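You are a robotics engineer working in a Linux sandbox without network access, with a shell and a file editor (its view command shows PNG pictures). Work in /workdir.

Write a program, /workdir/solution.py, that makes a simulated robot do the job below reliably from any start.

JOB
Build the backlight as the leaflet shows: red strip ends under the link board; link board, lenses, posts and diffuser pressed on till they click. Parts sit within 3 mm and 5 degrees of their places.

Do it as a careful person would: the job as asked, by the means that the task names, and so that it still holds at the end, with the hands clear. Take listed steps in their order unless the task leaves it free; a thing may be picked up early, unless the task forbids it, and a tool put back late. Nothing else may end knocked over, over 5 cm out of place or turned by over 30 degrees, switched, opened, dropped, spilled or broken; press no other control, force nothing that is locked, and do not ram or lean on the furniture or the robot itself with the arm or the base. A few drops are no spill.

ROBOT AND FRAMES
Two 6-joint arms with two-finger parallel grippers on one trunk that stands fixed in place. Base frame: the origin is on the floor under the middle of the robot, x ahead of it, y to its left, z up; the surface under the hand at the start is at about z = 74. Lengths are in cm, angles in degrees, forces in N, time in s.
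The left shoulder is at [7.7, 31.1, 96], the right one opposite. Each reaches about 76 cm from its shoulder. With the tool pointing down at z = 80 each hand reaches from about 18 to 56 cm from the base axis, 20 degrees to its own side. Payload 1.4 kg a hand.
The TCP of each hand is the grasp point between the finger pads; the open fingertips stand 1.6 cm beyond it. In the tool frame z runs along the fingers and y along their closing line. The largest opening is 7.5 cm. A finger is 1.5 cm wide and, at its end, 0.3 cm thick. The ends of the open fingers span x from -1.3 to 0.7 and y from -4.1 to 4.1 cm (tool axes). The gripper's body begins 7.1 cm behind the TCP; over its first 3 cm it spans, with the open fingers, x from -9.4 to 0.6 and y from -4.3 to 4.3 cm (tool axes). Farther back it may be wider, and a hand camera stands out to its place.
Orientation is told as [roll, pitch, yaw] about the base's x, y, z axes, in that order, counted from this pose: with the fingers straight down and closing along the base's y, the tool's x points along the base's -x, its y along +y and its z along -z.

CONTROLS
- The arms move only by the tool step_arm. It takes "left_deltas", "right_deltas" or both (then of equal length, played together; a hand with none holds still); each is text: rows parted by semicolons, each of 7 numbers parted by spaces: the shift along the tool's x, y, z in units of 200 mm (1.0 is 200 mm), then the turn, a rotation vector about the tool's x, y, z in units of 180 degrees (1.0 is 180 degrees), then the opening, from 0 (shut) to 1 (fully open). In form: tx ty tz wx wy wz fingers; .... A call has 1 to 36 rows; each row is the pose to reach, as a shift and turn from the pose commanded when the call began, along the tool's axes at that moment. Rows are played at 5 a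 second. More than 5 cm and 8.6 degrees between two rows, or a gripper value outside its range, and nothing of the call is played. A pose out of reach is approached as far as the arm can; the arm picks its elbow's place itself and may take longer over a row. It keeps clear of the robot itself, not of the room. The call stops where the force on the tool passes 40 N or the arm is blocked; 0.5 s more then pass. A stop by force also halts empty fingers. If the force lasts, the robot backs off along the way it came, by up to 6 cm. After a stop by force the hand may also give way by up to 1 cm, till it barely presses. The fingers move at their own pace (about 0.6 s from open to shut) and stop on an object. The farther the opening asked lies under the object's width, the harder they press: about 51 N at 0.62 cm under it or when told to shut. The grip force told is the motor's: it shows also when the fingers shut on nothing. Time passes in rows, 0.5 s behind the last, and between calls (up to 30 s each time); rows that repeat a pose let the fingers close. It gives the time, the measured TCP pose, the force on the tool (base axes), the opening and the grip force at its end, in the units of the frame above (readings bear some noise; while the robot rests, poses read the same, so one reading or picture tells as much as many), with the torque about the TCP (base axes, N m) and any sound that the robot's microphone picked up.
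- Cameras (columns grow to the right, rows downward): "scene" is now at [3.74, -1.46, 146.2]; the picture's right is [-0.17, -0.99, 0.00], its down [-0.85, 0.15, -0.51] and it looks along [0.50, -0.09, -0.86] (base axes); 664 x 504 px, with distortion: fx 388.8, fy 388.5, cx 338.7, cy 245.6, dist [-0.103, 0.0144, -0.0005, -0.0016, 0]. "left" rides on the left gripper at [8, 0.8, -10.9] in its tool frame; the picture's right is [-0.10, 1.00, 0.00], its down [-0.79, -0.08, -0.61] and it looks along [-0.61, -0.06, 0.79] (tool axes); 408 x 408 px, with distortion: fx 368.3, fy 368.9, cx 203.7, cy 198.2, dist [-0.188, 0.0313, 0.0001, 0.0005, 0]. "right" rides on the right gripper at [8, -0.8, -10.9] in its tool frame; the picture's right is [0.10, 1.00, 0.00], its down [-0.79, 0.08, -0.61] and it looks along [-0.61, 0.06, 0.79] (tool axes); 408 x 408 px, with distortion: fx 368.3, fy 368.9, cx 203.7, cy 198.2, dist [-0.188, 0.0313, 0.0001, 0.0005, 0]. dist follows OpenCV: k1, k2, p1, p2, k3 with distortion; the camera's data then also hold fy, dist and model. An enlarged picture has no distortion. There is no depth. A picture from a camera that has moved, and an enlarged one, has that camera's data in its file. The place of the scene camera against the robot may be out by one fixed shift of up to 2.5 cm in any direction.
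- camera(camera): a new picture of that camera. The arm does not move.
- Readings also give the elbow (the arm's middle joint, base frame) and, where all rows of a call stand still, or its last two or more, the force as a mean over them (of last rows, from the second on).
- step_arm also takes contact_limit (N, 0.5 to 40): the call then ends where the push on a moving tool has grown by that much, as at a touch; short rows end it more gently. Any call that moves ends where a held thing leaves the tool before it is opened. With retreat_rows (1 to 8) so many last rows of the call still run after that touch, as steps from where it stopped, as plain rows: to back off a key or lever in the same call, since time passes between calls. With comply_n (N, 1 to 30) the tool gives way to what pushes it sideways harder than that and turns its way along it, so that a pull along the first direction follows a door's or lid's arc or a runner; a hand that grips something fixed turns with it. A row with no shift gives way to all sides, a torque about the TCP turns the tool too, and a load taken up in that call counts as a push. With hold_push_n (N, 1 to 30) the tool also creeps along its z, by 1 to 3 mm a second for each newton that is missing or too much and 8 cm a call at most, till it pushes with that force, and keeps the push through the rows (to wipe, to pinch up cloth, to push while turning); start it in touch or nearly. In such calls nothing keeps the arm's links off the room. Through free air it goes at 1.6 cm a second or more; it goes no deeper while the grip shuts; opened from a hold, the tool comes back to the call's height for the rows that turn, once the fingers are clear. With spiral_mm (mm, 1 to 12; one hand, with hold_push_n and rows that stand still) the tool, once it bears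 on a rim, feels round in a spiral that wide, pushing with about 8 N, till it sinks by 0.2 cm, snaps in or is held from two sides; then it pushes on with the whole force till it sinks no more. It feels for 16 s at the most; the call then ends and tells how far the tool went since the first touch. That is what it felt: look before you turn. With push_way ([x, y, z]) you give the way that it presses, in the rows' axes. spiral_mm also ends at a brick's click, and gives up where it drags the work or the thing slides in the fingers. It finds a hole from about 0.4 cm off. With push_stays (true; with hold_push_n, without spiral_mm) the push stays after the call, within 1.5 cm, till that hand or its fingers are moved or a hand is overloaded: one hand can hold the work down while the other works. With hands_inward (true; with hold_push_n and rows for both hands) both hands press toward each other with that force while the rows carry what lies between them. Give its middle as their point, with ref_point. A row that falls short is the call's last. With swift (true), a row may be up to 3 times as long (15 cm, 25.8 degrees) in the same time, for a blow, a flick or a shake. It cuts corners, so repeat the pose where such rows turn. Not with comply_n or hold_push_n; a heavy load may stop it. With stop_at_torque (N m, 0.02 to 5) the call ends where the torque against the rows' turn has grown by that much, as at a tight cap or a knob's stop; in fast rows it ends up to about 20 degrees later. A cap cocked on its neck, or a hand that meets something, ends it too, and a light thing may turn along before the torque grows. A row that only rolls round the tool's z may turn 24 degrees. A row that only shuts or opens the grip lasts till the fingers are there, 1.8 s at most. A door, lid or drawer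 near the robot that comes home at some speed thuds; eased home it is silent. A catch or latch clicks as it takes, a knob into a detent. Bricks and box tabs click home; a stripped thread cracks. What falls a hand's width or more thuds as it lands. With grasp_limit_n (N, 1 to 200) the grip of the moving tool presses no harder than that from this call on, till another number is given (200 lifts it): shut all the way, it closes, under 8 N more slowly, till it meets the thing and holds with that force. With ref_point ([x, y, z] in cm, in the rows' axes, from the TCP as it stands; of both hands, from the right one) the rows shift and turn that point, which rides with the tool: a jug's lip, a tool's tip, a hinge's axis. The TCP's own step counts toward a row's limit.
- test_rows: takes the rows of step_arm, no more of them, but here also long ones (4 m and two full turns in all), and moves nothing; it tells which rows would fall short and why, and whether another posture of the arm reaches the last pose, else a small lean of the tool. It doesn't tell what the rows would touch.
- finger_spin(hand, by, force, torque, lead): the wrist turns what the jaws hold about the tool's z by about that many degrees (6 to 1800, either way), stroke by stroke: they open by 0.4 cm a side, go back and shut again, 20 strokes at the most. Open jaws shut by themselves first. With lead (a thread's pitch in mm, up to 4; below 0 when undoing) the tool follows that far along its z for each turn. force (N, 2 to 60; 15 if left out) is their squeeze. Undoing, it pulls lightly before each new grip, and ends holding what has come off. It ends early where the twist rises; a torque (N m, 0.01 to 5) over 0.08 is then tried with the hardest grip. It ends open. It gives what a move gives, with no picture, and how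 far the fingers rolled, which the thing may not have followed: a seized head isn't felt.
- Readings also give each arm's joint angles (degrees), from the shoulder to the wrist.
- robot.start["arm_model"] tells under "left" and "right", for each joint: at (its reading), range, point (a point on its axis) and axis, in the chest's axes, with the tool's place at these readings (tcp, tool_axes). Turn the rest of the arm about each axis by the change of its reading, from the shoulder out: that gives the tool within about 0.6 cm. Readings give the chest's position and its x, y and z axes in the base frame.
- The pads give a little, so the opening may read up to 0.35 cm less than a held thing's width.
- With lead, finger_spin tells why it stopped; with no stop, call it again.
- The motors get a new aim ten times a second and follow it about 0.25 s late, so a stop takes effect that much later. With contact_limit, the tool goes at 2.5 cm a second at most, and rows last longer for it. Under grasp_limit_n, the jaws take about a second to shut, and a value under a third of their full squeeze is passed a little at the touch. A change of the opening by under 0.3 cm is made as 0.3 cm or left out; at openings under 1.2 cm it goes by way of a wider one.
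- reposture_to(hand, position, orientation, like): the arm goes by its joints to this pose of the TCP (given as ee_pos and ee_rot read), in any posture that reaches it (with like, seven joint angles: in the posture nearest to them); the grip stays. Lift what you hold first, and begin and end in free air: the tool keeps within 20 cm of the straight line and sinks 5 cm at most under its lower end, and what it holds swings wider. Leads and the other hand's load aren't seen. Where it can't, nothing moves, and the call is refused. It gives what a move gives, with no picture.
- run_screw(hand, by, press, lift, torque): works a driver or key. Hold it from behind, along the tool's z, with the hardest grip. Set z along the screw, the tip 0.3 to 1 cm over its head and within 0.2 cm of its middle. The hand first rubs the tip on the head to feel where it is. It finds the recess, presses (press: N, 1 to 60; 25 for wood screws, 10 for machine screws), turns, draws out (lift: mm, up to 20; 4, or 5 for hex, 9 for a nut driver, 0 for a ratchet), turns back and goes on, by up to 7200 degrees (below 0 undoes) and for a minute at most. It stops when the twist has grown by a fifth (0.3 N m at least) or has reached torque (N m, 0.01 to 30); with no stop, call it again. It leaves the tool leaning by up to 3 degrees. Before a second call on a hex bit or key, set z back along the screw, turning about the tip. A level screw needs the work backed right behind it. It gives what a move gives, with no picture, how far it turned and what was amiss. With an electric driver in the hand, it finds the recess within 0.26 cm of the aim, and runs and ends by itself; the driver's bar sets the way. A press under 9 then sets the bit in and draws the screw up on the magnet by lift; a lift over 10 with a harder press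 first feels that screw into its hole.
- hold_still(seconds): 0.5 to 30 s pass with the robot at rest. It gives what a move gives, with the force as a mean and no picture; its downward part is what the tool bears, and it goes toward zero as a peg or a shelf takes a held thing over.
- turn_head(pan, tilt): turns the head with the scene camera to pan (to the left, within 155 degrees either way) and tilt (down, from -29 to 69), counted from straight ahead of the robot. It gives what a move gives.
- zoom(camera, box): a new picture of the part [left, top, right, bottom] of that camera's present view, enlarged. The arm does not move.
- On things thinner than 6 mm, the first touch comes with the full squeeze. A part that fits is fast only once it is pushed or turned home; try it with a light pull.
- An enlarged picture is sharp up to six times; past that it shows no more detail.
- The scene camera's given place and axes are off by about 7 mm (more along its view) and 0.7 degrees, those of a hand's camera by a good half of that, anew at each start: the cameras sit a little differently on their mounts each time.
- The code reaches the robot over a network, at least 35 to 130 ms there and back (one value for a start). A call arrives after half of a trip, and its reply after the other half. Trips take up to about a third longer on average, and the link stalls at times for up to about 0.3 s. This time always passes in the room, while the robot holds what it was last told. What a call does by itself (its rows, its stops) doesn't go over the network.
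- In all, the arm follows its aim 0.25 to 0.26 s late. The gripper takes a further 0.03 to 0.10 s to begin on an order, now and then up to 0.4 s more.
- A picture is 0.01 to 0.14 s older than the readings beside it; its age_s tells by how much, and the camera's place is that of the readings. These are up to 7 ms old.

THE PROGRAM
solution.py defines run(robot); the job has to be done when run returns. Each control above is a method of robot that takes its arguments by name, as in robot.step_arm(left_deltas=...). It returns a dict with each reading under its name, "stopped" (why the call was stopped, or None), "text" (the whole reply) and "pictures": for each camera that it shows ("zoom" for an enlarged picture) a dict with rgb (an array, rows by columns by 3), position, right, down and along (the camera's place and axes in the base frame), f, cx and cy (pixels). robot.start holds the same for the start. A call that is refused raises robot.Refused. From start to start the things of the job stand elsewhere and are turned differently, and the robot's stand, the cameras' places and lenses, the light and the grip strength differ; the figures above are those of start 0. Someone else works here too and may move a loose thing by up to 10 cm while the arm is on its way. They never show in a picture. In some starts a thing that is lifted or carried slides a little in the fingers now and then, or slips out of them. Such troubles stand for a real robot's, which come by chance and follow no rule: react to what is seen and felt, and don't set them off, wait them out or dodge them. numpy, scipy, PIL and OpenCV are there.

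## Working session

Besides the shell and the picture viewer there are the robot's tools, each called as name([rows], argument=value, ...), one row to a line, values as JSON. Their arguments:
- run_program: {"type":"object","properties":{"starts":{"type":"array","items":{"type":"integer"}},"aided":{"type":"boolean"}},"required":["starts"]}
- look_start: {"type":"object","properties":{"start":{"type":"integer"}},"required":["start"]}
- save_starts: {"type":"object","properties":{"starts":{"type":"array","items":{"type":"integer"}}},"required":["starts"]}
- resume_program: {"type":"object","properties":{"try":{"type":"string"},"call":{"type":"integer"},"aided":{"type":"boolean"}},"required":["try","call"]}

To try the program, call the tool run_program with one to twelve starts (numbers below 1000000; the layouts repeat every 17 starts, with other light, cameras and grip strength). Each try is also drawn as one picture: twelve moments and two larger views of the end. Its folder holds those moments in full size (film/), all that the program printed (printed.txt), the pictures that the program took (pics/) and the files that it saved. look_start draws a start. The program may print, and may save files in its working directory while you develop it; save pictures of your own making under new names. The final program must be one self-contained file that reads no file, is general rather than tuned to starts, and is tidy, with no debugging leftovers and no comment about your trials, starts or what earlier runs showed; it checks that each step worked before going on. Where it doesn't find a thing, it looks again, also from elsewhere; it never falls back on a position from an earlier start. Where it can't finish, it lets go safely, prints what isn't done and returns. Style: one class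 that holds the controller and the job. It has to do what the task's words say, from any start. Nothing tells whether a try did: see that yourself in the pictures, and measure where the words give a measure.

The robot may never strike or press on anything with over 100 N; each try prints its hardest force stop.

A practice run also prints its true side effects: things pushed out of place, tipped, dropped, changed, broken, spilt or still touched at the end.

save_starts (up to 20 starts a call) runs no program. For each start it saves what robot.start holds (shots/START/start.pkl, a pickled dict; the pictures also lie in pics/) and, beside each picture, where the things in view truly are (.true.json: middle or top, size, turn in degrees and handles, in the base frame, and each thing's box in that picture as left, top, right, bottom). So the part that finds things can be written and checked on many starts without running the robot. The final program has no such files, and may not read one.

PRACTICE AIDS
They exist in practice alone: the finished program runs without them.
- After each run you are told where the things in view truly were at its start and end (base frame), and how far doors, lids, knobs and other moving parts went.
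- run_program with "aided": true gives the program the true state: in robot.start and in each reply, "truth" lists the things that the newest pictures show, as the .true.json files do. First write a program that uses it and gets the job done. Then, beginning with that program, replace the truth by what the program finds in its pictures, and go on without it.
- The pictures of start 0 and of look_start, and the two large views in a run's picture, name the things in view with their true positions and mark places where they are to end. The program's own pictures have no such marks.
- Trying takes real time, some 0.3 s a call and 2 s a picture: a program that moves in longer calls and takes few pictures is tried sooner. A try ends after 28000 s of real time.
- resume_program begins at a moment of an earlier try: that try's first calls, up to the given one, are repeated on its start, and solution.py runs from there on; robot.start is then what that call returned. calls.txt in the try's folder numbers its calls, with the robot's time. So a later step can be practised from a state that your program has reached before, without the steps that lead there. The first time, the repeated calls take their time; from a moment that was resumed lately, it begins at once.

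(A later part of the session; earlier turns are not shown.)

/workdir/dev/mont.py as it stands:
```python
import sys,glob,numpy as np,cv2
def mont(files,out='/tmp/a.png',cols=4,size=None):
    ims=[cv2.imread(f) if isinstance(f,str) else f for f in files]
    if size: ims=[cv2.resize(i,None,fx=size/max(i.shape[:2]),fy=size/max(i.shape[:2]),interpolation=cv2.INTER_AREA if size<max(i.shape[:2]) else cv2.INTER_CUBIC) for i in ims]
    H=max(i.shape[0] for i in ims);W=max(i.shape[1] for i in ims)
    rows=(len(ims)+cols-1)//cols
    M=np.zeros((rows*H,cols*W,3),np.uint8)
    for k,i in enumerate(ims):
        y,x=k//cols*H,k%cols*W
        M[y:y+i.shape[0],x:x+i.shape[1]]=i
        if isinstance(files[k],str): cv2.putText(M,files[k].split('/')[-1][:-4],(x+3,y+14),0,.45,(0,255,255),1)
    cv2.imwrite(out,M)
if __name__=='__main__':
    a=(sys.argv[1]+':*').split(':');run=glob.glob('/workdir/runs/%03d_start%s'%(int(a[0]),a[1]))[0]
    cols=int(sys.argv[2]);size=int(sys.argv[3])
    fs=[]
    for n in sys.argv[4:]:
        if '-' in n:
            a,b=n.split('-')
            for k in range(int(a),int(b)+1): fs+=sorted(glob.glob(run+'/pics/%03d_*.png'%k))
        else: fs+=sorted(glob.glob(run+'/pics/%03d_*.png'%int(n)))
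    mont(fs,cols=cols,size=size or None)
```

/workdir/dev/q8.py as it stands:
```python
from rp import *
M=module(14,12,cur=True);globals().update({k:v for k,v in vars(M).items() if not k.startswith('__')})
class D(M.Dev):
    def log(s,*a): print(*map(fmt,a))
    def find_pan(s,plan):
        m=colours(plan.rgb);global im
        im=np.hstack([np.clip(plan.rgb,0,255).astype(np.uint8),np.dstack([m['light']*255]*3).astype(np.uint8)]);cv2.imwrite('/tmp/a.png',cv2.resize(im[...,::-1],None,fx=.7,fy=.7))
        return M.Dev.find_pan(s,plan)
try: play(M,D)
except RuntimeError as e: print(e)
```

```bash
cd /workdir; cat src/p6_handle.py src/p7_job.py
```

```text
    # ------------------------------------------------------------ handling

    def lift(self, arm, height=APPROACH):
        self.glide(arm, shifted(self.where(arm), height * Z))

    def come_over(self, arm, thing, hold):
        """Travels to a point over a loose part and makes sure that the part still lies there."""
        before = self.where(thing)
        self.go(arm, shifted(before @ hold, APPROACH * Z))
        picture, seen = self.look_at(arm, thing)
        if seen or self.observe(picture, thing, ASTRAY, least=0.75) is not False:
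            return
        self.forget(thing)
        self.rummage(arm, picture, before[:3, 3])
        self.up_to_date &= self.missing(thing.kind) <= 0
        raise RuntimeError(f"the {thing.kind} does not lie as it did")

    def pick(self, grasp):
        arm, thing = grasp.arm, grasp.thing

        def goal(height=0.0):
            return shifted(self.where(thing) @ grasp.hold, height * Z)

        arm.opening = grasp.opening
        self.setbacks.append(goal())
        self.come_over(arm, thing, grasp.hold)
        if (clearance(self.heights(thing), goal(), hand_points(grasp.opening, grasp.width)) < -0.3
                or joint_margin(self.true_joints(arm, goal())) < 0.3):
            raise RuntimeError(f"the {thing.kind} needs another grasp")
        for height in (1.5, 0.6):
            self.glide(arm, goal(height))
            self.look_at(arm, thing, goal()[:3, 3])
        for _ in range(4):
            miss = twist_to(goal(), self.where(arm))
            if miss[2] < -0.1:
                self.glide(arm, goal(), 0.5, free=False)
            elif norm(miss[:2]) > 0.2 and not grasp.thin:
                self.trim(arm, goal()[:3, 3], miss[:3], 0)
        self.log("at grasp", twist_to(goal(), self.where(arm)))
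        if twist_to(goal(), self.where(arm))[2] < -0.6:
            raise RuntimeError(f"something keeps the fingers from the {thing.kind}")
        if grasp.thin:
            self.push(arm, 3)
        if thing.kind in ROUND:    # its size in a close view tells how far off it is
            self.look_at(arm, thing, carry(self.where(thing), SHAPES[thing.kind].middle), 55)
        offset = twist_to(inverse(self.where(arm)) @ goal(), np.eye(4))
        self.up_to_date, was_up_to_date = False, self.up_to_date
        width = self.grip(arm, 0)
        self.log("width", width, offset)
        if not -0.36 < width - grasp.width < 0.15:
            raise RuntimeError(f"the fingers missed the {thing.kind}")
        # The pads centre the part and turn it square; in their own plane it stays as it lay.
        held = nudged(np.eye(4), offset * (1, 0, 1, 0, 1, 0)) @ inverse(grasp.hold)
        self.reattach(thing, arm, self.where(arm) @ held, [0.1, 0.05, 0.1, 1.5, 1.5, 1])
        arm.grasp, self.up_to_date = grasp, was_up_to_date
        self.lift(arm)
        self.check_hold(arm, self.snap(arm, None if SHAPES[thing.kind].radius > 6 else self.where(arm)[:3, 3]))
        self.setbacks.pop()

    def check_hold(self, arm, picture):
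        """Sees how the held part sits in the fingers, for it may have slid."""
        grasp = arm.grasp
        if self.reply[arm.hand + "_width"] < grasp.width - 0.5:
            raise RuntimeError(f"the {grasp.thing.kind} has left the fingers")
        fits = [self.compare(picture, grasp.thing, doubt) for doubt in (CREPT, SLID)]
        fits = [fit for fit in fits if fit and fit.count >= 24 and fit.share > 0.5]
        if fits:
            self.absorb(max(fits, key=lambda fit: fit.share - 0.06 * (fit is not fits[0])))
        self.log("hold", [(round(fit.share, 2), fit.count, round(fit.surprise)) for fit in fits],
                 twist_to(grasp.thing.local @ grasp.hold, np.eye(4)))
        grasp.hold = inverse(grasp.thing.local)
        return bool(fits)

    def let_go(self, arm, gap):
        self.grip(arm, self.reply[arm.hand + "_width"] + gap)
        arm.grasp = None

    def put_down(self, arm, plan):
        """Sets the held part down on the way to its seat."""
        thing, carried = arm.grasp.thing, plan.tool @ arm.grasp.thing.local

        def goal(height):
            return shifted(carried @ inverse(thing.local), height * Z)

        self.go(arm, goal(APPROACH))
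        picture = self.snap(arm)
        self.check_hold(arm, picture)
        self.take_in(picture, thing)
        if angle(goal(0)[:3, 2], plan.tool[:3, 2]) > 5:
            raise RuntimeError(f"the {thing.kind} has turned in the fingers")
        self.glide(arm, goal(0.6))
        self.glide(arm, goal(0), 0.5, free=False)
        self.push(arm, 2.5, rows=2)
        self.push(arm, 0, rows=1)
        miss = twist_to(self.where(thing), carried)
        self.log("put", miss)
        self.let_go(arm, 0.9)
        self.reattach(thing, None, nudged(plan.rest, miss * (1, 1, 0, 0, 0, 1)), [0.2, 0.2, 0.03, 0.7, 0.7, 4])
        self.tie(thing, arm)
        self.lift(arm)
        self.come_over(arm, thing, inverse(self.where(thing)) @ shifted(self.where(arm), -APPROACH * Z))

    def drag(self, plan):
        """Slides a part with the closed fingertips, resting lightly on it or just behind it."""
        arm, thing = plan.arm, plan.thing
        arm.opening = 0.0
        self.come_over(arm, thing, plan.hold)
        self.glide(arm, shifted(self.where(thing) @ plan.hold, Z))
        self.look_at(arm, thing, self.where(thing)[:3, 3])
        start = self.where(thing) @ plan.hold
        self.setbacks.append(start)
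        self.forget(thing)
        self.up_to_date = False
        self.glide(arm, start, 0.5, free=False)
        self.push(arm, 2)
        load = self.loaded(arm, 2)
        path = [self.motor_joints(arm, shifted(start, length * plan.way)) + load for length in np.linspace(1, DRAG + 1, 6)]
        self.play(arm, self.rows_along(arm, path, 0.15))
        self.lift(arm)

    def press(self, arm, hardest):
        """Presses down, harder and harder, till something clicks. Tells whether it did."""
        before = self.clicks
        try:
            for force in np.linspace(8, hardest, int(hardest / 7) + 1):
                self.push(arm, force)
                self.log("push", force, self.reply[arm.hand + "_ft_force"], self.clicks - before)
                if self.clicks > before or norm(self.reply[arm.hand + "_ft_force"]) > 36:
                    break
            self.push(arm, 0.5, rows=2)
        except RuntimeError as stop:
            self.note(stop)
        return self.clicks > before

    def look_at_seat(self, arm, near):
        """Sees the held part and the pan in one picture, and makes sure that the pan has not been moved."""
        thing = arm.grasp.thing
        point = carry(self.where(arm), 1.5 * Z) if near and SHAPES[thing.kind].radius < 6 else None
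        picture = self.snap(arm, point, 110)
        self.check_hold(arm, picture)
        fits = [self.compare(picture, node) for node in self.things() if self.pan in (node, node.parent)]
        fits = [fit for fit in fits if fit and fit.count >= 24]
        self.log("seat", [(fit.node.kind, round(fit.share, 2), fit.count, round(fit.surprise)) for fit in fits])
        if not near and fits and sum(fit.share * fit.count for fit in fits) < 0.5 * sum(fit.count for fit in fits):
            self.up_to_date = False
            raise RuntimeError("the pan is not where it was")
        for fit in fits:
            self.observe(picture, fit.node, least=0.52)
        if thing.kind == "diffuser":
            self.observe(self.view_of_pan(), thing, least=0.55)

    def view_of_pan(self):
        """An enlarged picture of the pan from the scene camera."""
        lens = prepare(self.robot.start["pictures"]["scene"])
        pixel = project(lens, carry(inverse(self.where(self.head)), self.where(self.pan)[:3, 3] + 3 * Z))
        box_ = [*(pixel - (125, 95)).astype(int).tolist(), *(pixel + (125, 95)).astype(int).tolist()]
        picture = prepare(self.call("zoom", camera="scene", box=box_)["pictures"]["zoom"])
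        picture.camera, picture.turned = self.head, np.eye(4)
        return picture

    def line_up(self, arm, entry):
        """Brings the held part, by looking and trimming, to where the shoulder will lower it into its place."""
        thing = arm.grasp.thing
        lever = 0 if thing.kind in ROUND else np.radians(0.7 * SHAPES[thing.kind].radius)
        for attempt in range(7):
            self.look_at_seat(arm, near=True)
            where = self.where(thing)
            height = where[2, 3] - entry()[2, 3]
            miss = twist_to(entry(), self.lowered(arm, where, height))
            self.log("miss", height, miss)
            if not 0.22 < height < 0.9 or norm(miss[:2]) > 0.5 or norm(miss[3:5]) > (1 if lever > 0.1 else 3):
                if height < 0.9:
                    self.lift(arm, 1.2)
                self.glide(arm, self.lowered(arm, entry(), -HOVER) @ inverse(thing.local))
            elif norm(miss[:2]) + lever * abs(miss[5]) > 0.06 + 0.015 * attempt:
                self.trim(arm, where[:3, 3], miss[:3], miss[5] * (lever > 0))
            else:
                return
        raise RuntimeError(f"the {thing.kind} can't be lined up")

    def install(self, arm, seat, turn):
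        """Takes the held part to its seat, presses it home and lets go."""
        thing = arm.grasp.thing

        def place(height=ENTRY[seat.kind]):
            return shifted(self.where(self.pan) @ seat.local @ turn, height * Z)

        self.setbacks.append(place(0) @ inverse(thing.local))
        self.go(arm, place(APPROACH) @ inverse(thing.local))
        self.look_at_seat(arm, near=False)
        tool = place(0) @ inverse(thing.local)
        if (clearance(self.heights(), tool, hand_points(arm.grasp.width)) < -0.3
                or joint_margin(self.true_joints(arm, tool)) < 0.3):
            raise RuntimeError(f"the {thing.kind} has turned in the fingers")
        self.glide(arm, shifted(self.lowered(arm, place(), -HOVER), 0.9 * Z) @ inverse(thing.local))
        self.look_at_seat(arm, near=True)
        self.glide(arm, self.lowered(arm, place(), -HOVER) @ inverse(thing.local))
        self.line_up(arm, place)
        before = self.clicks
        self.lower(arm, self.where(thing)[:3, 3], twist_to(self.where(thing), place())[2] + 0.4)
        if seat.kind == "diffuser":
            self.glide(arm, place(-0.1) @ inverse(thing.local), 0.4, free=False)
        self.log("down", twist_to(self.where(thing), place(0)))
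        self.look_at_seat(arm, near=True)
        self.log("seen down", twist_to(self.where(thing), place(0)))
        if self.clicks == before and norm(twist_to(self.where(thing), place(0))[:2]) > 0.3:
            raise RuntimeError(f"the {thing.kind} came down beside its place")
        if seat.kind in ("strip", "diffuser"):
            self.push(arm, PUSH[seat.kind])
            self.log("pushed", twist_to(self.where(thing), place(0)))
            if twist_to(self.where(thing), place(0))[2] > 0.28 + 0.3 * (seat.kind == "diffuser"):
                raise RuntimeError(f"the {thing.kind} does not go down")
            self.push(arm, 0.5, rows=2)
        elif self.clicks == before and not self.press(arm, PUSH[seat.kind]):
            raise RuntimeError(f"the {thing.kind} did not click")
        self.let_go(arm, 0.6)
        self.reattach(thing, self.pan, place(0), 0.02)
        self.loosen(self.pan, (0.03, 0.03, 0, 0, 0, 0.1))
        seat.thing = thing
        self.setbacks.pop()
        self.lift(arm)
        if seat.kind == "strip":
            self.check_seat(seat, self.snap(arm))

    def check_seat(self, seat, picture):
        """Measures how a part that does not click lies; one that is not down on its place counts as loose again."""
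        thing = seat.thing
        home = thing.local
        self.take_in(picture, thing)
        seen = self.observe(picture, thing, (0.2, 0.2, 0.2, 2, 1, 1), least=0.55)
        ends = SHAPES[thing.kind].corners
        apart = norm(carry(thing.local, ends) - carry(home, ends)).max()
        self.log("check", seen, apart, twist_to(thing.local, home))
        if seen is False or apart > (0.3 if seat.kind == "strip" else 0.6):
            seat.thing, self.up_to_date = None, bool(seen) and self.up_to_date
            self.reattach(thing, None, self.where(thing), [0.1, 0.1, 0.1, 1, 1, 1])
            raise RuntimeError(f"the {thing.kind} is not down on its place")
        self.reattach(thing, self.pan, self.where(self.pan) @ home, [0.04, 0.04, 0.03, 0.3, 0.1, 0.2])

    def press_on(self, spot):
        """Presses with closed fingertips on a spot, given in the pan's frame. Tells whether something clicked."""
        point, options = carry(self.where(self.pan), spot), []
        for arm, lean, roll in itertools.product(self.arms.values(), range(-10, 31, 5), range(-90, 91, 30)):
            axes = spin(heading(point - shoulder(arm.hand)) * Z) @ spin(-lean * Y) @ spin(roll * Z) @ DOWN
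            tool = pose(point - FINGER_TIP * axes[:, 2], axes)
            options.append(Record(cost=self.visit_costs(arm, tool[None])[0] + abs(lean) / 10, arm=arm, tool=tool))
        best = min(options, key=lambda option: option.cost)
        if not np.isfinite(best.cost):
            return False
        best.arm.opening = 0.0
        self.go(best.arm, shifted(best.tool, 2 * Z))
        self.grip(best.arm, 0, rows=2)
        self.glide(best.arm, best.tool, 0.4, free=False)
        clicked = self.press(best.arm, 36)
        self.lift(best.arm, 3)
        return clicked

    # ------------------------------------------------------------ the job

    def get_bearings(self):
        """Finds the things, and learns how arms and cameras truly stand."""
        self.call("turn_head", pan=0, tilt=58)
        self.survey()
        for _ in range(3):
            seen = [self.calibrate(arm) for arm in self.arms.values()]
            if not self.survey() and all(seen):
                return
            for arm in self.arms.values():
                self.loosen(arm, JOINT_ERROR_SPREAD.ravel())
                self.loosen(arm.parent, BASE_SPREAD)

    def recover(self):
        """After a mishap: frees the hands from the work, and notes a part that has been lost."""
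        for arm in self.arms.values():
            width = self.reply[arm.hand + "_width"]
            if arm.grasp and width < arm.grasp.width - 0.5:
                self.forget(arm.grasp.thing)
                arm.grasp, self.up_to_date = None, False
            if not arm.grasp and arm.opening < width + 0.3:
                self.grip(arm, width + 0.8)
            low = carry(self.where(arm), self.bulk(arm))[:, 2].min()
            if low < TABLE + 4.2:
                self.lift(arm, TABLE + 4.8 - low)

    def advance(self, seat):
        """Does the next thing that brings a part nearer to a seat."""
        if not self.up_to_date:
            self.survey()
        arm = self.holder()
        if arm:
            grasp = arm.grasp
            grasp.heights = self.heights()
            cost, turn = self.seat_plan(grasp, seat)
            plan = self.best_rest(grasp, seat) if cost > DETOUR else None
            self.log("holding", cost, plan and (plan.cost, plan.total, plan.flips, plan.rest[:3, 3]))
            if plan and plan.total + DETOUR / 2 < cost:
                return self.put_down(arm, plan)
            if not np.isfinite(cost):
                raise RuntimeError(f"there is no place for the {seat.kind}")
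            return self.install(arm, seat, turn)
        if not self.loose(seat.kind):
            self.survey()
            self.search(seat.kind)
        grasp = self.best_grasp([grasp for thing in self.loose(seat.kind) for grasp in self.picks(thing, self.where(thing))], seat)
        if grasp:
            self.log("pick", seat.kind, grasp.arm.hand, self.where(grasp.thing)[:3, 3], grasp.effort, grasp.total, grasp.width,
                     grasp.hold[:3, 3], angle((self.where(grasp.thing) @ grasp.hold)[:3, 2], -Z), grasp.thin)
            return self.pick(grasp)
        plans = [plan for thing in self.loose(seat.kind) for plan in self.drag_plans(thing)]
        if not plans:
            self.up_to_date = False
            raise RuntimeError(f"no {seat.kind} can be reached")
        return self.drag(min(plans, key=lambda plan: plan.cost))

    def fill(self, seat):
        self.setbacks, mishaps = [], 0
        for _ in range(30):
            try:
                self.advance(seat)
            except RuntimeError as mishap:
                self.note(mishap)
                mishaps += 1
                self.recover()
            if seat.thing:
                return
            if mishaps > 9:
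                break
        raise RuntimeError(f"gave up on the {seat.kind}")

    def close_cover(self):
        seat = self.seats[-1]
        self.park(self.arms["right"])
        self.park(self.arms["left"])
        self.check_seat(seat, self.view_of_pan())
        for spot in COVER_SPOTS:
            if self.press_on(spot):
                return
        raise RuntimeError("the diffuser did not click")

    def build(self):
        try:
            self.get_bearings()
            for seat in self.seats:
                self.fill(seat)
            self.close_cover()
            self.note("done")
        except RuntimeError as trouble:
            self.note(trouble)
        for arm in self.arms.values():
            self.park(arm)


def run(robot):
    Backlight(robot).build()
```

```bash
cd /workdir/dev; cat rp.py devhead.py devlib.py x1.py story.py; cat mockall.sh
```

```text
"""replay of a recorded run with the code it was run with (or with the present src: cur=True)"""
import os,sys,glob,pickle
os.environ['OFFLINE']='1';os.environ['OPENBLAS_NUM_THREADS']='1'
import numpy as np,cv2
from mont import mont
class End(Exception): pass
class Player:
    Refused=KeyError
    def __init__(s,path,upto=10**9): s.f=open(path+'/log.pk','rb');s.n=0;s.truth=[];s.upto=upto;s.start=s.next()[2];s.off=0
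    def next(s):
        try: name,k,r=pickle.load(s.f)
        except EOFError: raise End()
        for p in r['pictures'].values(): p['rgb']=cv2.imdecode(p['rgb'],1)
        return name,k,r
    def __getattr__(s,name):
        def call(**k):
            if s.n>=s.upto: raise End()
            n,kk,r=s.next();s.n+=1
            if n!=name: print('DIVERGED at',s.n,n,name);raise End()
            if r.get('pictures'):
                T=r.get('truth',[]);s.truth=T['things'] if isinstance(T,dict) else T
            return r
        return call
def module(run,s,cur=False):
    path=glob.glob('/workdir/runs/%03d_start%s'%(run,s))[0]
    src=''.join(open(f).read() for f in sorted(glob.glob('/workdir/src/p[0-9]*.py'))+['/workdir/dev/devlib.py']) if cur else open(path+'/solution.py').read()
    import types;M=types.ModuleType('M');f='/tmp/rp_%d.py'%os.getpid();open(f,'w').write(src);exec(compile(src,f,'exec'),M.__dict__);M.path=path;M.say=lambda *a:None
    return M
def play(M,cls,upto=10**9):
    d=cls(Player(M.path,upto))
    try: d.build()
    except (End,M.TimeUp): pass
    except ValueError as e: print('ValueError',e)
    return d
import os
os.environ.setdefault('OPENBLAS_NUM_THREADS','1')

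import pickle,time,traceback,zlib
np.set_printoptions(precision=2,suppress=True,linewidth=200)
NAMES={'backlight pan':'pan','light strip':'strip','frosted lens':'lens','support post':'post','link board':'board','framed diffuser':'diffuser'}
class Tap:
    def __init__(s,robot):
        s._r=robot;s.start=robot.start;s.Refused=robot.Refused;s.n=0;s.f=open('log.pk','wb');s.truth=[];s.dump(('start',{},robot.start))
    def dump(s,e):
        name,k,r=e;r=dict(r);r['pictures']={c:{**p,'rgb':cv2.imencode('.png',np.ascontiguousarray(p['rgb']))[1]} for c,p in r.get('pictures',{}).items()}
        pickle.dump((name,k,r),s.f);s.f.flush()
    def __getattr__(s,name):
        def call(**k):
            r=getattr(s._r,name)(**k);s.n+=1;s.dump((name,k,r))
            if r.get('pictures'):
                T=r.get('truth',[]);s.truth=T['things'] if isinstance(T,dict) else T
            return r
        return call
LOG=open('dev.txt','w',buffering=1) if not os.environ.get('OFFLINE') else None
def say(*a): print(*a,file=LOG)
def true_pose(t):
    k=NAMES[t['name']];return pose(t['centre'],spin((t['yaw']+(180 if k=='post' and t['tilt']>45 else 0))*Z)@spin((90 if t['tilt']>60 else 0)*Y))@pose((0,0,-t['size'][2]/2))
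def fmt(x):
    if isinstance(x,(float,np.floating)): return '%.2f'%x
    if isinstance(x,(tuple,list)): return '('+' '.join(fmt(y) for y in x)+')'
    if isinstance(x,np.ndarray): return '['+' '.join('%.2f'%y for y in x.ravel())+']'
    return str(x)
class TimeUp(Exception): pass
class Dev(Backlight):
    limit=1300;stop_after=None
    def log(s,*a):
        if a[0] not in('guess','blot','peak') or s.robot.n>12: say(s.robot.n,'%.0f'%s.reply['time_s'],*map(fmt,a))
    def note(s,t): s.log('NOTE',str(t))
    def call(s,c,**k):
        if s.reply['time_s']>s.limit: raise TimeUp()
        r=Backlight.call(s,c,**k)
        if r.get('heard'): s.log('HEARD',r['heard'])
        return r
    def tru(s,thing):
        """true and estimated middle, in the pan's frame"""
        T=[t for t in s.robot.truth if NAMES.get(t['name'])==thing.kind];P=[t for t in s.robot.truth if 'pan' in t['name']]
        if P: s.tp=true_pose(P[0])
        if not T or not hasattr(s,'tp') or not s.pan: return ''
        c=SHAPES[thing.kind].corners;m=carry(s.tp@inverse(s.where(s.pan))@s.where(thing),(c.min(0)+c.max(0))/2)
        t=min(T,key=lambda t:norm(m-t['centre']))
        return 'err %s tilt %.0f/%d'%(fmt(m-t['centre']),angle(s.where(thing)[:3,2],Z),t['tilt'])
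    def check_hold(s,arm,pic):
        r=Backlight.check_hold(s,arm,pic);s.log('  true',s.tru(arm.grasp.thing));return r
    def survey(s):
        r=Backlight.survey(s);s.log('SURVEY moved',r,{k:s.missing(k) for k in COUNT if s.missing(k)});return r
    def observe(s,picture,node,doubt=0,least=0.62,**finger):
        s.last=None;r=Backlight.observe(s,picture,node,doubt,least,**finger);f=s.last
        if r is False or (r and f.surprise>12 and least>0): s.log('   obs',r,node.kind,node.number,s.where(node)[:3,3],f.share,f.count,'s%.0f'%f.surprise)
        return r
    def compare(s,*a,**k): s.last=Backlight.compare(s,*a,**k);return s.last
    def grip(s,arm,o,rows=4):
        if o==0 and getattr(s,'target',None) is not None and s.target in s.nodes: s.log('  target',s.tru(s.target))
        return Backlight.grip(s,arm,o,rows)
    def pick(s,g): s.target=g.thing;Backlight.pick(s,g);s.target=None
    def drag(s,p): s.log('DRAG',p.thing.kind,p.arm.hand,s.where(p.thing)[:3,3],p.way,p.cost);Backlight.drag(s,p)
    def press_on(s,spot): s.log('PRESS',spot);r=Backlight.press_on(s,spot);s.view_of_pan();s.log('  true',[(t['centre'],t['tilt']) for t in s.robot.truth if t['name'] in('framed diffuser','backlight pan')]);return r
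    def fill(s,seat):
        s.log('==== SEAT',sum(x.thing is not None for x in s.seats),seat.kind);Backlight.fill(s,seat)
def run(robot):
    d=Dev(Tap(robot))
    try: d.build()
    except TimeUp: d.log('TIME UP')
    except Exception: say(traceback.format_exc());print(traceback.format_exc()[-300:])
    print('filled',sum(x.thing is not None for x in d.seats),'t',d.reply['time_s'])
class Exp(Dev):
    def blocked(s,arm,point,lean,forces):
        axes=spin(heading(point-shoulder(arm.hand))*Z)@spin(-lean*Y)@DOWN;tool=pose(point-1.6*axes[:,2],axes)
        if not np.isfinite(s.visit_costs(arm,tool[None])[0]): s.log('unreachable',point,lean);return
        arm.opening=0.;s.go(arm,shifted(tool,2*Z));s.glide(arm,shifted(tool,-.3*Z),.4,free=False)
        try:
            for f in forces:
                j=arm.joints+s.loaded(arm,f);t=twist_to(forward(arm.hand,j),forward(arm.hand,arm.joints));s.push(arm,f)
                t=twist_to(forward(arm.hand,arm.aim),forward(arm.hand,arm.joints))
                s.log('B',lean,f,norm(t[:3]),norm(t[3:]),s.reply[arm.hand+'_ft_force'])
            s.push(arm,.5)
        except RuntimeError as e: s.log('B',lean,f,norm(t[:3]),norm(t[3:]),'STOP',str(e)[-70:])
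        s.lift(arm)
    def build(s):
        s.get_bearings()
        try:
            s.fill(s.seats[-1]);s.close_cover();s.log('CLOSED')
        except RuntimeError as e: s.note(e)
        for a in s.arms.values(): s.park(a)
        s.view_of_pan()
        a=s.arms['left'];H=s.heights();H=cv2.dilate(np.where(s.bare,H,99).astype(np.float32),disc(25))
        for r,lean,forces in((50,0,range(14,38,2)),(40,40,range(12,38,2)),(33,45,range(12,38,2))):
            for az in range(-40,40,5):
                p=shoulder('left')*(1,1,0)+spin(az*Z)@X*r;p[2]=height_at(H,p)
                if p[2]<74.7: s.blocked(a,p,lean,forces);break
        s.park(a);s.regain_aim(a)
        rng=np.random.default_rng(int(s.robot.start['right_ee_pos'][0]*100));out=[];back=inverse(forward('left',a.aim))
        while len(out)<250:
            p=np.array([rng.uniform(14,36),rng.uniform(-5,50),rng.uniform(75,84)])
            t=pose(p,spin(rng.uniform(-180,180)*Z)@spin(-rng.uniform(-40,50)*Y)@DOWN);j=solve_joints('left',t)
            if joint_margin(j)<2 or j[0]>75 or hits_plate(shifted(t,2.5*X),BODY_POINTS): continue
            T=[shifted(t,np.array([6,0,0])),t]
            o=s.robot.test_rows(left_deltas=';'.join(' '.join('%.5f'%v for v in (*(back@t)[:3,3]/20,*spin_of(back@t)/180,.4)) for t in T))
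            out.append((t,o['text']))
        pickle.dump(out,open('tests.pk','wb'))
Dev=Exp
import sys,re,glob
for a in sys.argv[1:]:
    r,ss=a.split(':')
    for s in ss.split(','):
        o=[]
        for l in open(glob.glob('/workdir/runs/%03d_start%s/dev.txt'%(int(r),s))[0]):
            w=l.split()
            if len(w)<3 or not w[0].isdigit(): o.append('!'+l.strip()[:80]);continue
            n,t,k=w[:3]
            if k=='====': o.append('\n %s%s@%s/%ss'%(w[5][0].upper(),w[4],n,t))
            elif k=='pick': o.append('%s'%w[4][0].upper())
            elif k=='put': o.append('v')
            elif k=='NOTE': o.append('<%s:%s>'%(n,' '.join(w[3:]).replace('the ','')[:38]))
            elif k=='DRAG': o.append('DRAG%s'%n)
            elif k=='SURVEY': o.append('sv'+('M' if w[4]=='True' else '')+''.join(w[5:]).replace('{}','').replace("'",''))
            elif k=='HEARD': o.append('*' if w[3]=='snap' else '(%s %s)'%(n,' '.join(w[3:])))
            elif k=='push': o.append('p'+w[3])
            elif k in('PRESS','TIME'): o.append(k)
        x=' '.join(o);x=re.sub(r'p(\d+) (?=p\d|\* p\d)','',x);x=re.sub(r'\n (\S+) (\S) \* (p\d+) (?=\n)',r' \1\2\3',x)
        print('==',s,x)
cd /workdir/dev; python3 mock.py q 8:1,7,8,12 9:15 > /tmp/r1.txt 2>&1 & python3 mock.py q 9:0,3,5,9,10,13 > /tmp/r2.txt 2>&1; wait; cat /tmp/r1.txt /tmp/r2.txt | sed -E 's/(<[^>]*> )\1+/\1.. /g' | cut -c1-${1:-420}
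```

```bash
cd /workdir/dev; sed -i "s#src=''.join(open(f).read() for f in sorted#src='import os\\\\n'+''.join(open(f).read() for f in sorted#" rp.py; grep -n "src=" rp.py; timeout 300 python3 q8.py
```

```text
26:    src='import os\n'+''.join(open(f).read() for f in sorted(glob.glob('/workdir/src/p[0-9]*.py'))+['/workdir/dev/devlib.py']) if cur else open(path+'/solution.py').read()
peak pan 0.90
guess pan [46.15 -35.15 74.00] 0.00 0.26
guess pan [46.15 -35.15 74.00] 0.00 0.25
peak pan 0.85
guess pan [68.32 -67.43 74.00] 0.00 0.19
guess pan [68.32 -67.43 74.00] 0.00 0.17
peak pan 0.78
guess pan [39.93 -67.43 74.00] 0.00 0.16
guess pan [39.93 -67.43 74.00] 0.00 0.15
peak pan 0.77
guess pan [70.66 -67.82 74.00] 0.00 0.17
guess pan [70.66 -67.82 74.00] 0.00 0.20
NOTE the pan is not in view
```

View /tmp/a.png

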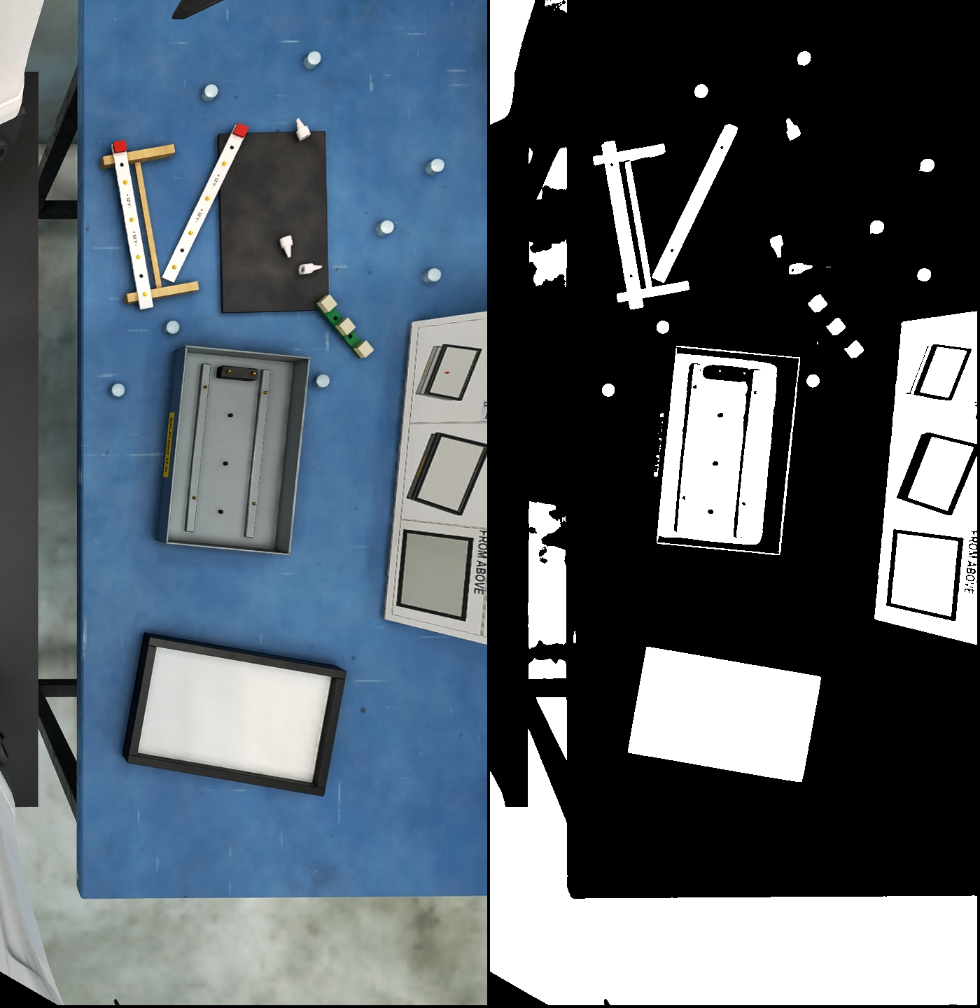

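```bash
cd /workdir/dev; cat ed.py d3.py; cat mock.py | head -150
```

```text
import sys
class Ed:
    def __init__(s,p): s.p='/workdir/src/'+[f for f in __import__('os').listdir('/workdir/src') if f.startswith(p)][0];s.s=open(s.p).read()
    def rep(s,a,b,n=1):
        assert s.s.count(a)==n,(s.s.count(a),a)
        s.s=s.s.replace(a,b);return s
    def between(s,a,b,new):
        i=s.s.index(a);j=s.s.index(b,i) if b else len(s.s);s.s=s.s[:i]+new+s.s[j:];return s
    def __enter__(s): return s
    def __exit__(s,t,*a):
        if t is None: open(s.p,'w').write(s.s)
from off import *
class Replay:
    """feeds stored tiles to survey()"""
    Refused=KeyError
    def __init__(s,start,tiles): s.start=start;s.tiles=list(tiles);s.k=0
    def zoom(s,**k): s.k+=1;return {'pictures':{'zoom':s.tiles[(s.k-1)%len(s.tiles)]}}
def load(run,s):
    if run==8:
        L=pickle.load(open(rundir(8,s)+'/log.pkl','rb'));L=[('start',{},L[0])]+L[1];i=[k for k,e in enumerate(L) if e[0]=='camera'][0];Z_=L[i+1:i+6]
    else:
        L=readlog(run,s);i=[k for k,e in enumerate(L) if e[0]=='zoom' and e[1].get('camera')=='scene'][0]-1;Z_=L[i+1:i+7]
    T={}
    for e in L[i:i+7]:
        for t in truth(e[2]): T[(t['name'],tuple(t['centre']))]=t
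    last=[e[2] for e in L[:i+1] if 'left_ee_pos' in e[2]][-1]
    st=L[0][2] if L[0][0]=='start' else pickle.load(open('/workdir/shots/%d/start.pkl'%(s%17),'rb'))
    d=Backlight(Replay(st,[e[2]['pictures']['zoom'] for e in Z_]));d.reply=last;d.park=lambda a:None
    for h,a in d.arms.items(): a.joints=solve_joints(h,d.read_tool(h))
    return d,list(T.values())
def check(d,T):
    T=[t for t in T if t['name'] in NAMES];pan=[t for t in T if 'pan' in t['name']][0]
    M=true_pose(pan)@inverse(d.where(d.pan));used=set();o=[]
    for n in d.things(*NAMES.values()):
        W=M@d.where(n);c=SHAPES[n.kind].corners;mid=carry(W,(c.min(0)+c.max(0))/2)
        k=int(np.argmin([norm(mid-t['centre'])+9*(NAMES[t['name']]!=n.kind) for t in T]));t=T[k];e=mid-t['centre'];tilt=angle(W[:3,2],Z);used.add(k)
        ax=angle(W[:3,2],true_pose(t)[:3,2]) if t['tilt'] in(0,90) and n.kind!='board' else abs(tilt-t['tilt'])
        if n.kind=='pan': continue
        if norm(e)>.6 or ax>5 or abs(e[2])>.15: o.append('%s %s err %s tilt %.0f/%d ax %.0f'%(n.kind,t['centre'],e,tilt,t['tilt'],ax))
    o+=['MISSING %s %s'%(t['name'],t['centre']) for k,t in enumerate(T) if k not in used]
    print('   ',{k:d.missing(k) for k in COUNT if d.missing(k)},'\n     '.join(o))
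if __name__=='__main__':
  for a in sys.argv[2:]:
    run_,ss=a.split(':')
    for s in map(int,ss.split(',')):
        d,T=load(int(run_),s)
        if sys.argv[1]=='v': d.log=lambda *a:print('     ',*map(fmt,a))
        t0=time.time();d.survey();print(s,'%.1fs'%(time.time()-t0));check(d,T)
from off import *
from d3 import load
import copy
class Mock:
    Refused=KeyError
    def __init__(s,d,start):
        s.start=start;s.d=d;s.r=dict(d.reply);s.cmd={h:d.read_tool(h) for h in SIDE};s.t=0;s.calls=0;s.pics=0;s.warn=[]
    def out(s,**k):
        r=dict(s.r,time_s=s.t,stopped=None,heard=None,**k);return r
    def step_arm(s,**k):
        (key,txt),=k.items();h=key[:-7];rows=np.array([[float(x) for x in r.split()] for r in txt.split(';')]);prev=s.cmd[h];a=s.d.arms[h]
        assert len(rows)<=36
        for r in rows:
            T=s.cmd[h]@pose(r[:3]*20,spin(r[3:6]*180));st=inverse(prev)@T
            if norm(st[:3,3])>5 or norm(spin_of(st))>8.6: raise KeyError('row too long %s %s'%(norm(st[:3,3]),norm(spin_of(st))))
            j=solve_joints(h,T)
            if joint_margin(j)<0: s.warn.append('limit %s %s'%(h,j))
            W=s.d.footing(a)@forward(h,j+s.d.joint_errors(a,j))
            if hits_plate(shifted(W,.4*X)[None],s.d.bulk(a))[0]: s.warn.append('plate %s %s'%(h,W[:3,3]))
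            if not s.d.pushing and clearance(s.d.ground+(s.d.ground<75)*-5,W,s.d.bulk(a))<0: s.warn.append('tall %s %s'%(h,W[:3,3]))
            prev=T
        s.cmd[h]=T;s.t+=len(rows)/5+.7;s.calls+=1
        j=solve_joints(h,T)
        if not s.d.pushing: s.r[h+'_ee_pos']=T[:3,3];s.r[h+'_ee_rot']=Rotation.from_matrix(T[:3,:3]@DOWN).as_euler('xyz',degrees=True)
        w=rows[-1,6]*7.5;s.r[h+'_width']=max(w,s.d.between.get(h,0)-.1)
        r=s.out()
        if s.d.pushing>10: r['heard']='snap'
        return r
    def turn_head(s,**k): return s.out()
class Sim(Backlight):
    pushing=0;between={}
    def survey(s): 
        for a in s.arms.values(): s.park(a)
        s.up_to_date=True;s.robot.pics+=6;return False
    def snap(s,*a): s.robot.pics+=1
    def take_in(s,p,*b): return s.things()
    def observe(s,*a,**k): return True
    def compare(s,*a,**k): return None
    def view_of_pan(s): return None
    def rummage(s,*a): pass
    def push(s,a,f,rows=3):
        s.pushing=f+1e-3;Backlight.push(s,a,f,rows);s.pushing=0
    def lower(s,a,p,d): Backlight.lower(s,a,p,d-.25)
    def pick(s,g): s.between={g.arm.hand:g.width};s.story.append('%s%s%.0f%s'%(g.thing.kind[0],g.arm.hand[0].upper(),g.effort,'t'*int(g.thin)));Backlight.pick(s,g)
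    def let_go(s,a,g): Backlight.let_go(s,a,g);s.between={}
    def put_down(s,a,p): s.story.append('v%d@%.1f'%(p.flips,carry(p.rest,SHAPES[a.grasp.thing.kind].corners)[:,2].min()-74));Backlight.put_down(s,a,p)
    def drag(s,p):
        W=s.where(p.thing);s.story.append('DRAG');Backlight.drag(s,p);s.new_thing(p.thing.kind,shifted(W,DRAG*p.way),[.1]*6)
    def note(s,t): s.story.append('<%s>'%t)
    def install(s,a,seat,turn): Backlight.install(s,a,seat,turn);s.story.append('|')
def loadc(run_,st):
    f='/tmp/surv_%d_%d.pk'%(run_,st)
    if not os.path.exists(f):
        d,T=load(run_,st);d.survey();del d.park;start=d.robot.start;d.robot=None;d.numbers=None;pickle.dump((d.__dict__,start),open(f,'wb'))
    D,start=pickle.load(open(f,'rb'));d=Sim.__new__(Sim);d.__dict__.update(D);d.numbers=itertools.count(1000);d.robot=Mock(d,start);d.story=[]
    for a in d.arms.values(): a.trail*=0;a.aim=a.joints
    return d
if __name__=='__main__':
  for a in sys.argv[2:]:
    run_,ss=a.split(':')
    for s in map(int,ss.split(',')):
        d=loadc(int(run_),s)
        if sys.argv[1]=='v': d.log=lambda *a:print('     ',*map(fmt,a))
        t0=time.time();d.build();R=d.robot
        print(s,'cpu %.0f t %.0f calls %d pics %d'%(time.time()-t0,R.t,R.calls,R.pics),' '.join(d.story),len(R.warn),R.warn[:1],flush=True)
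```

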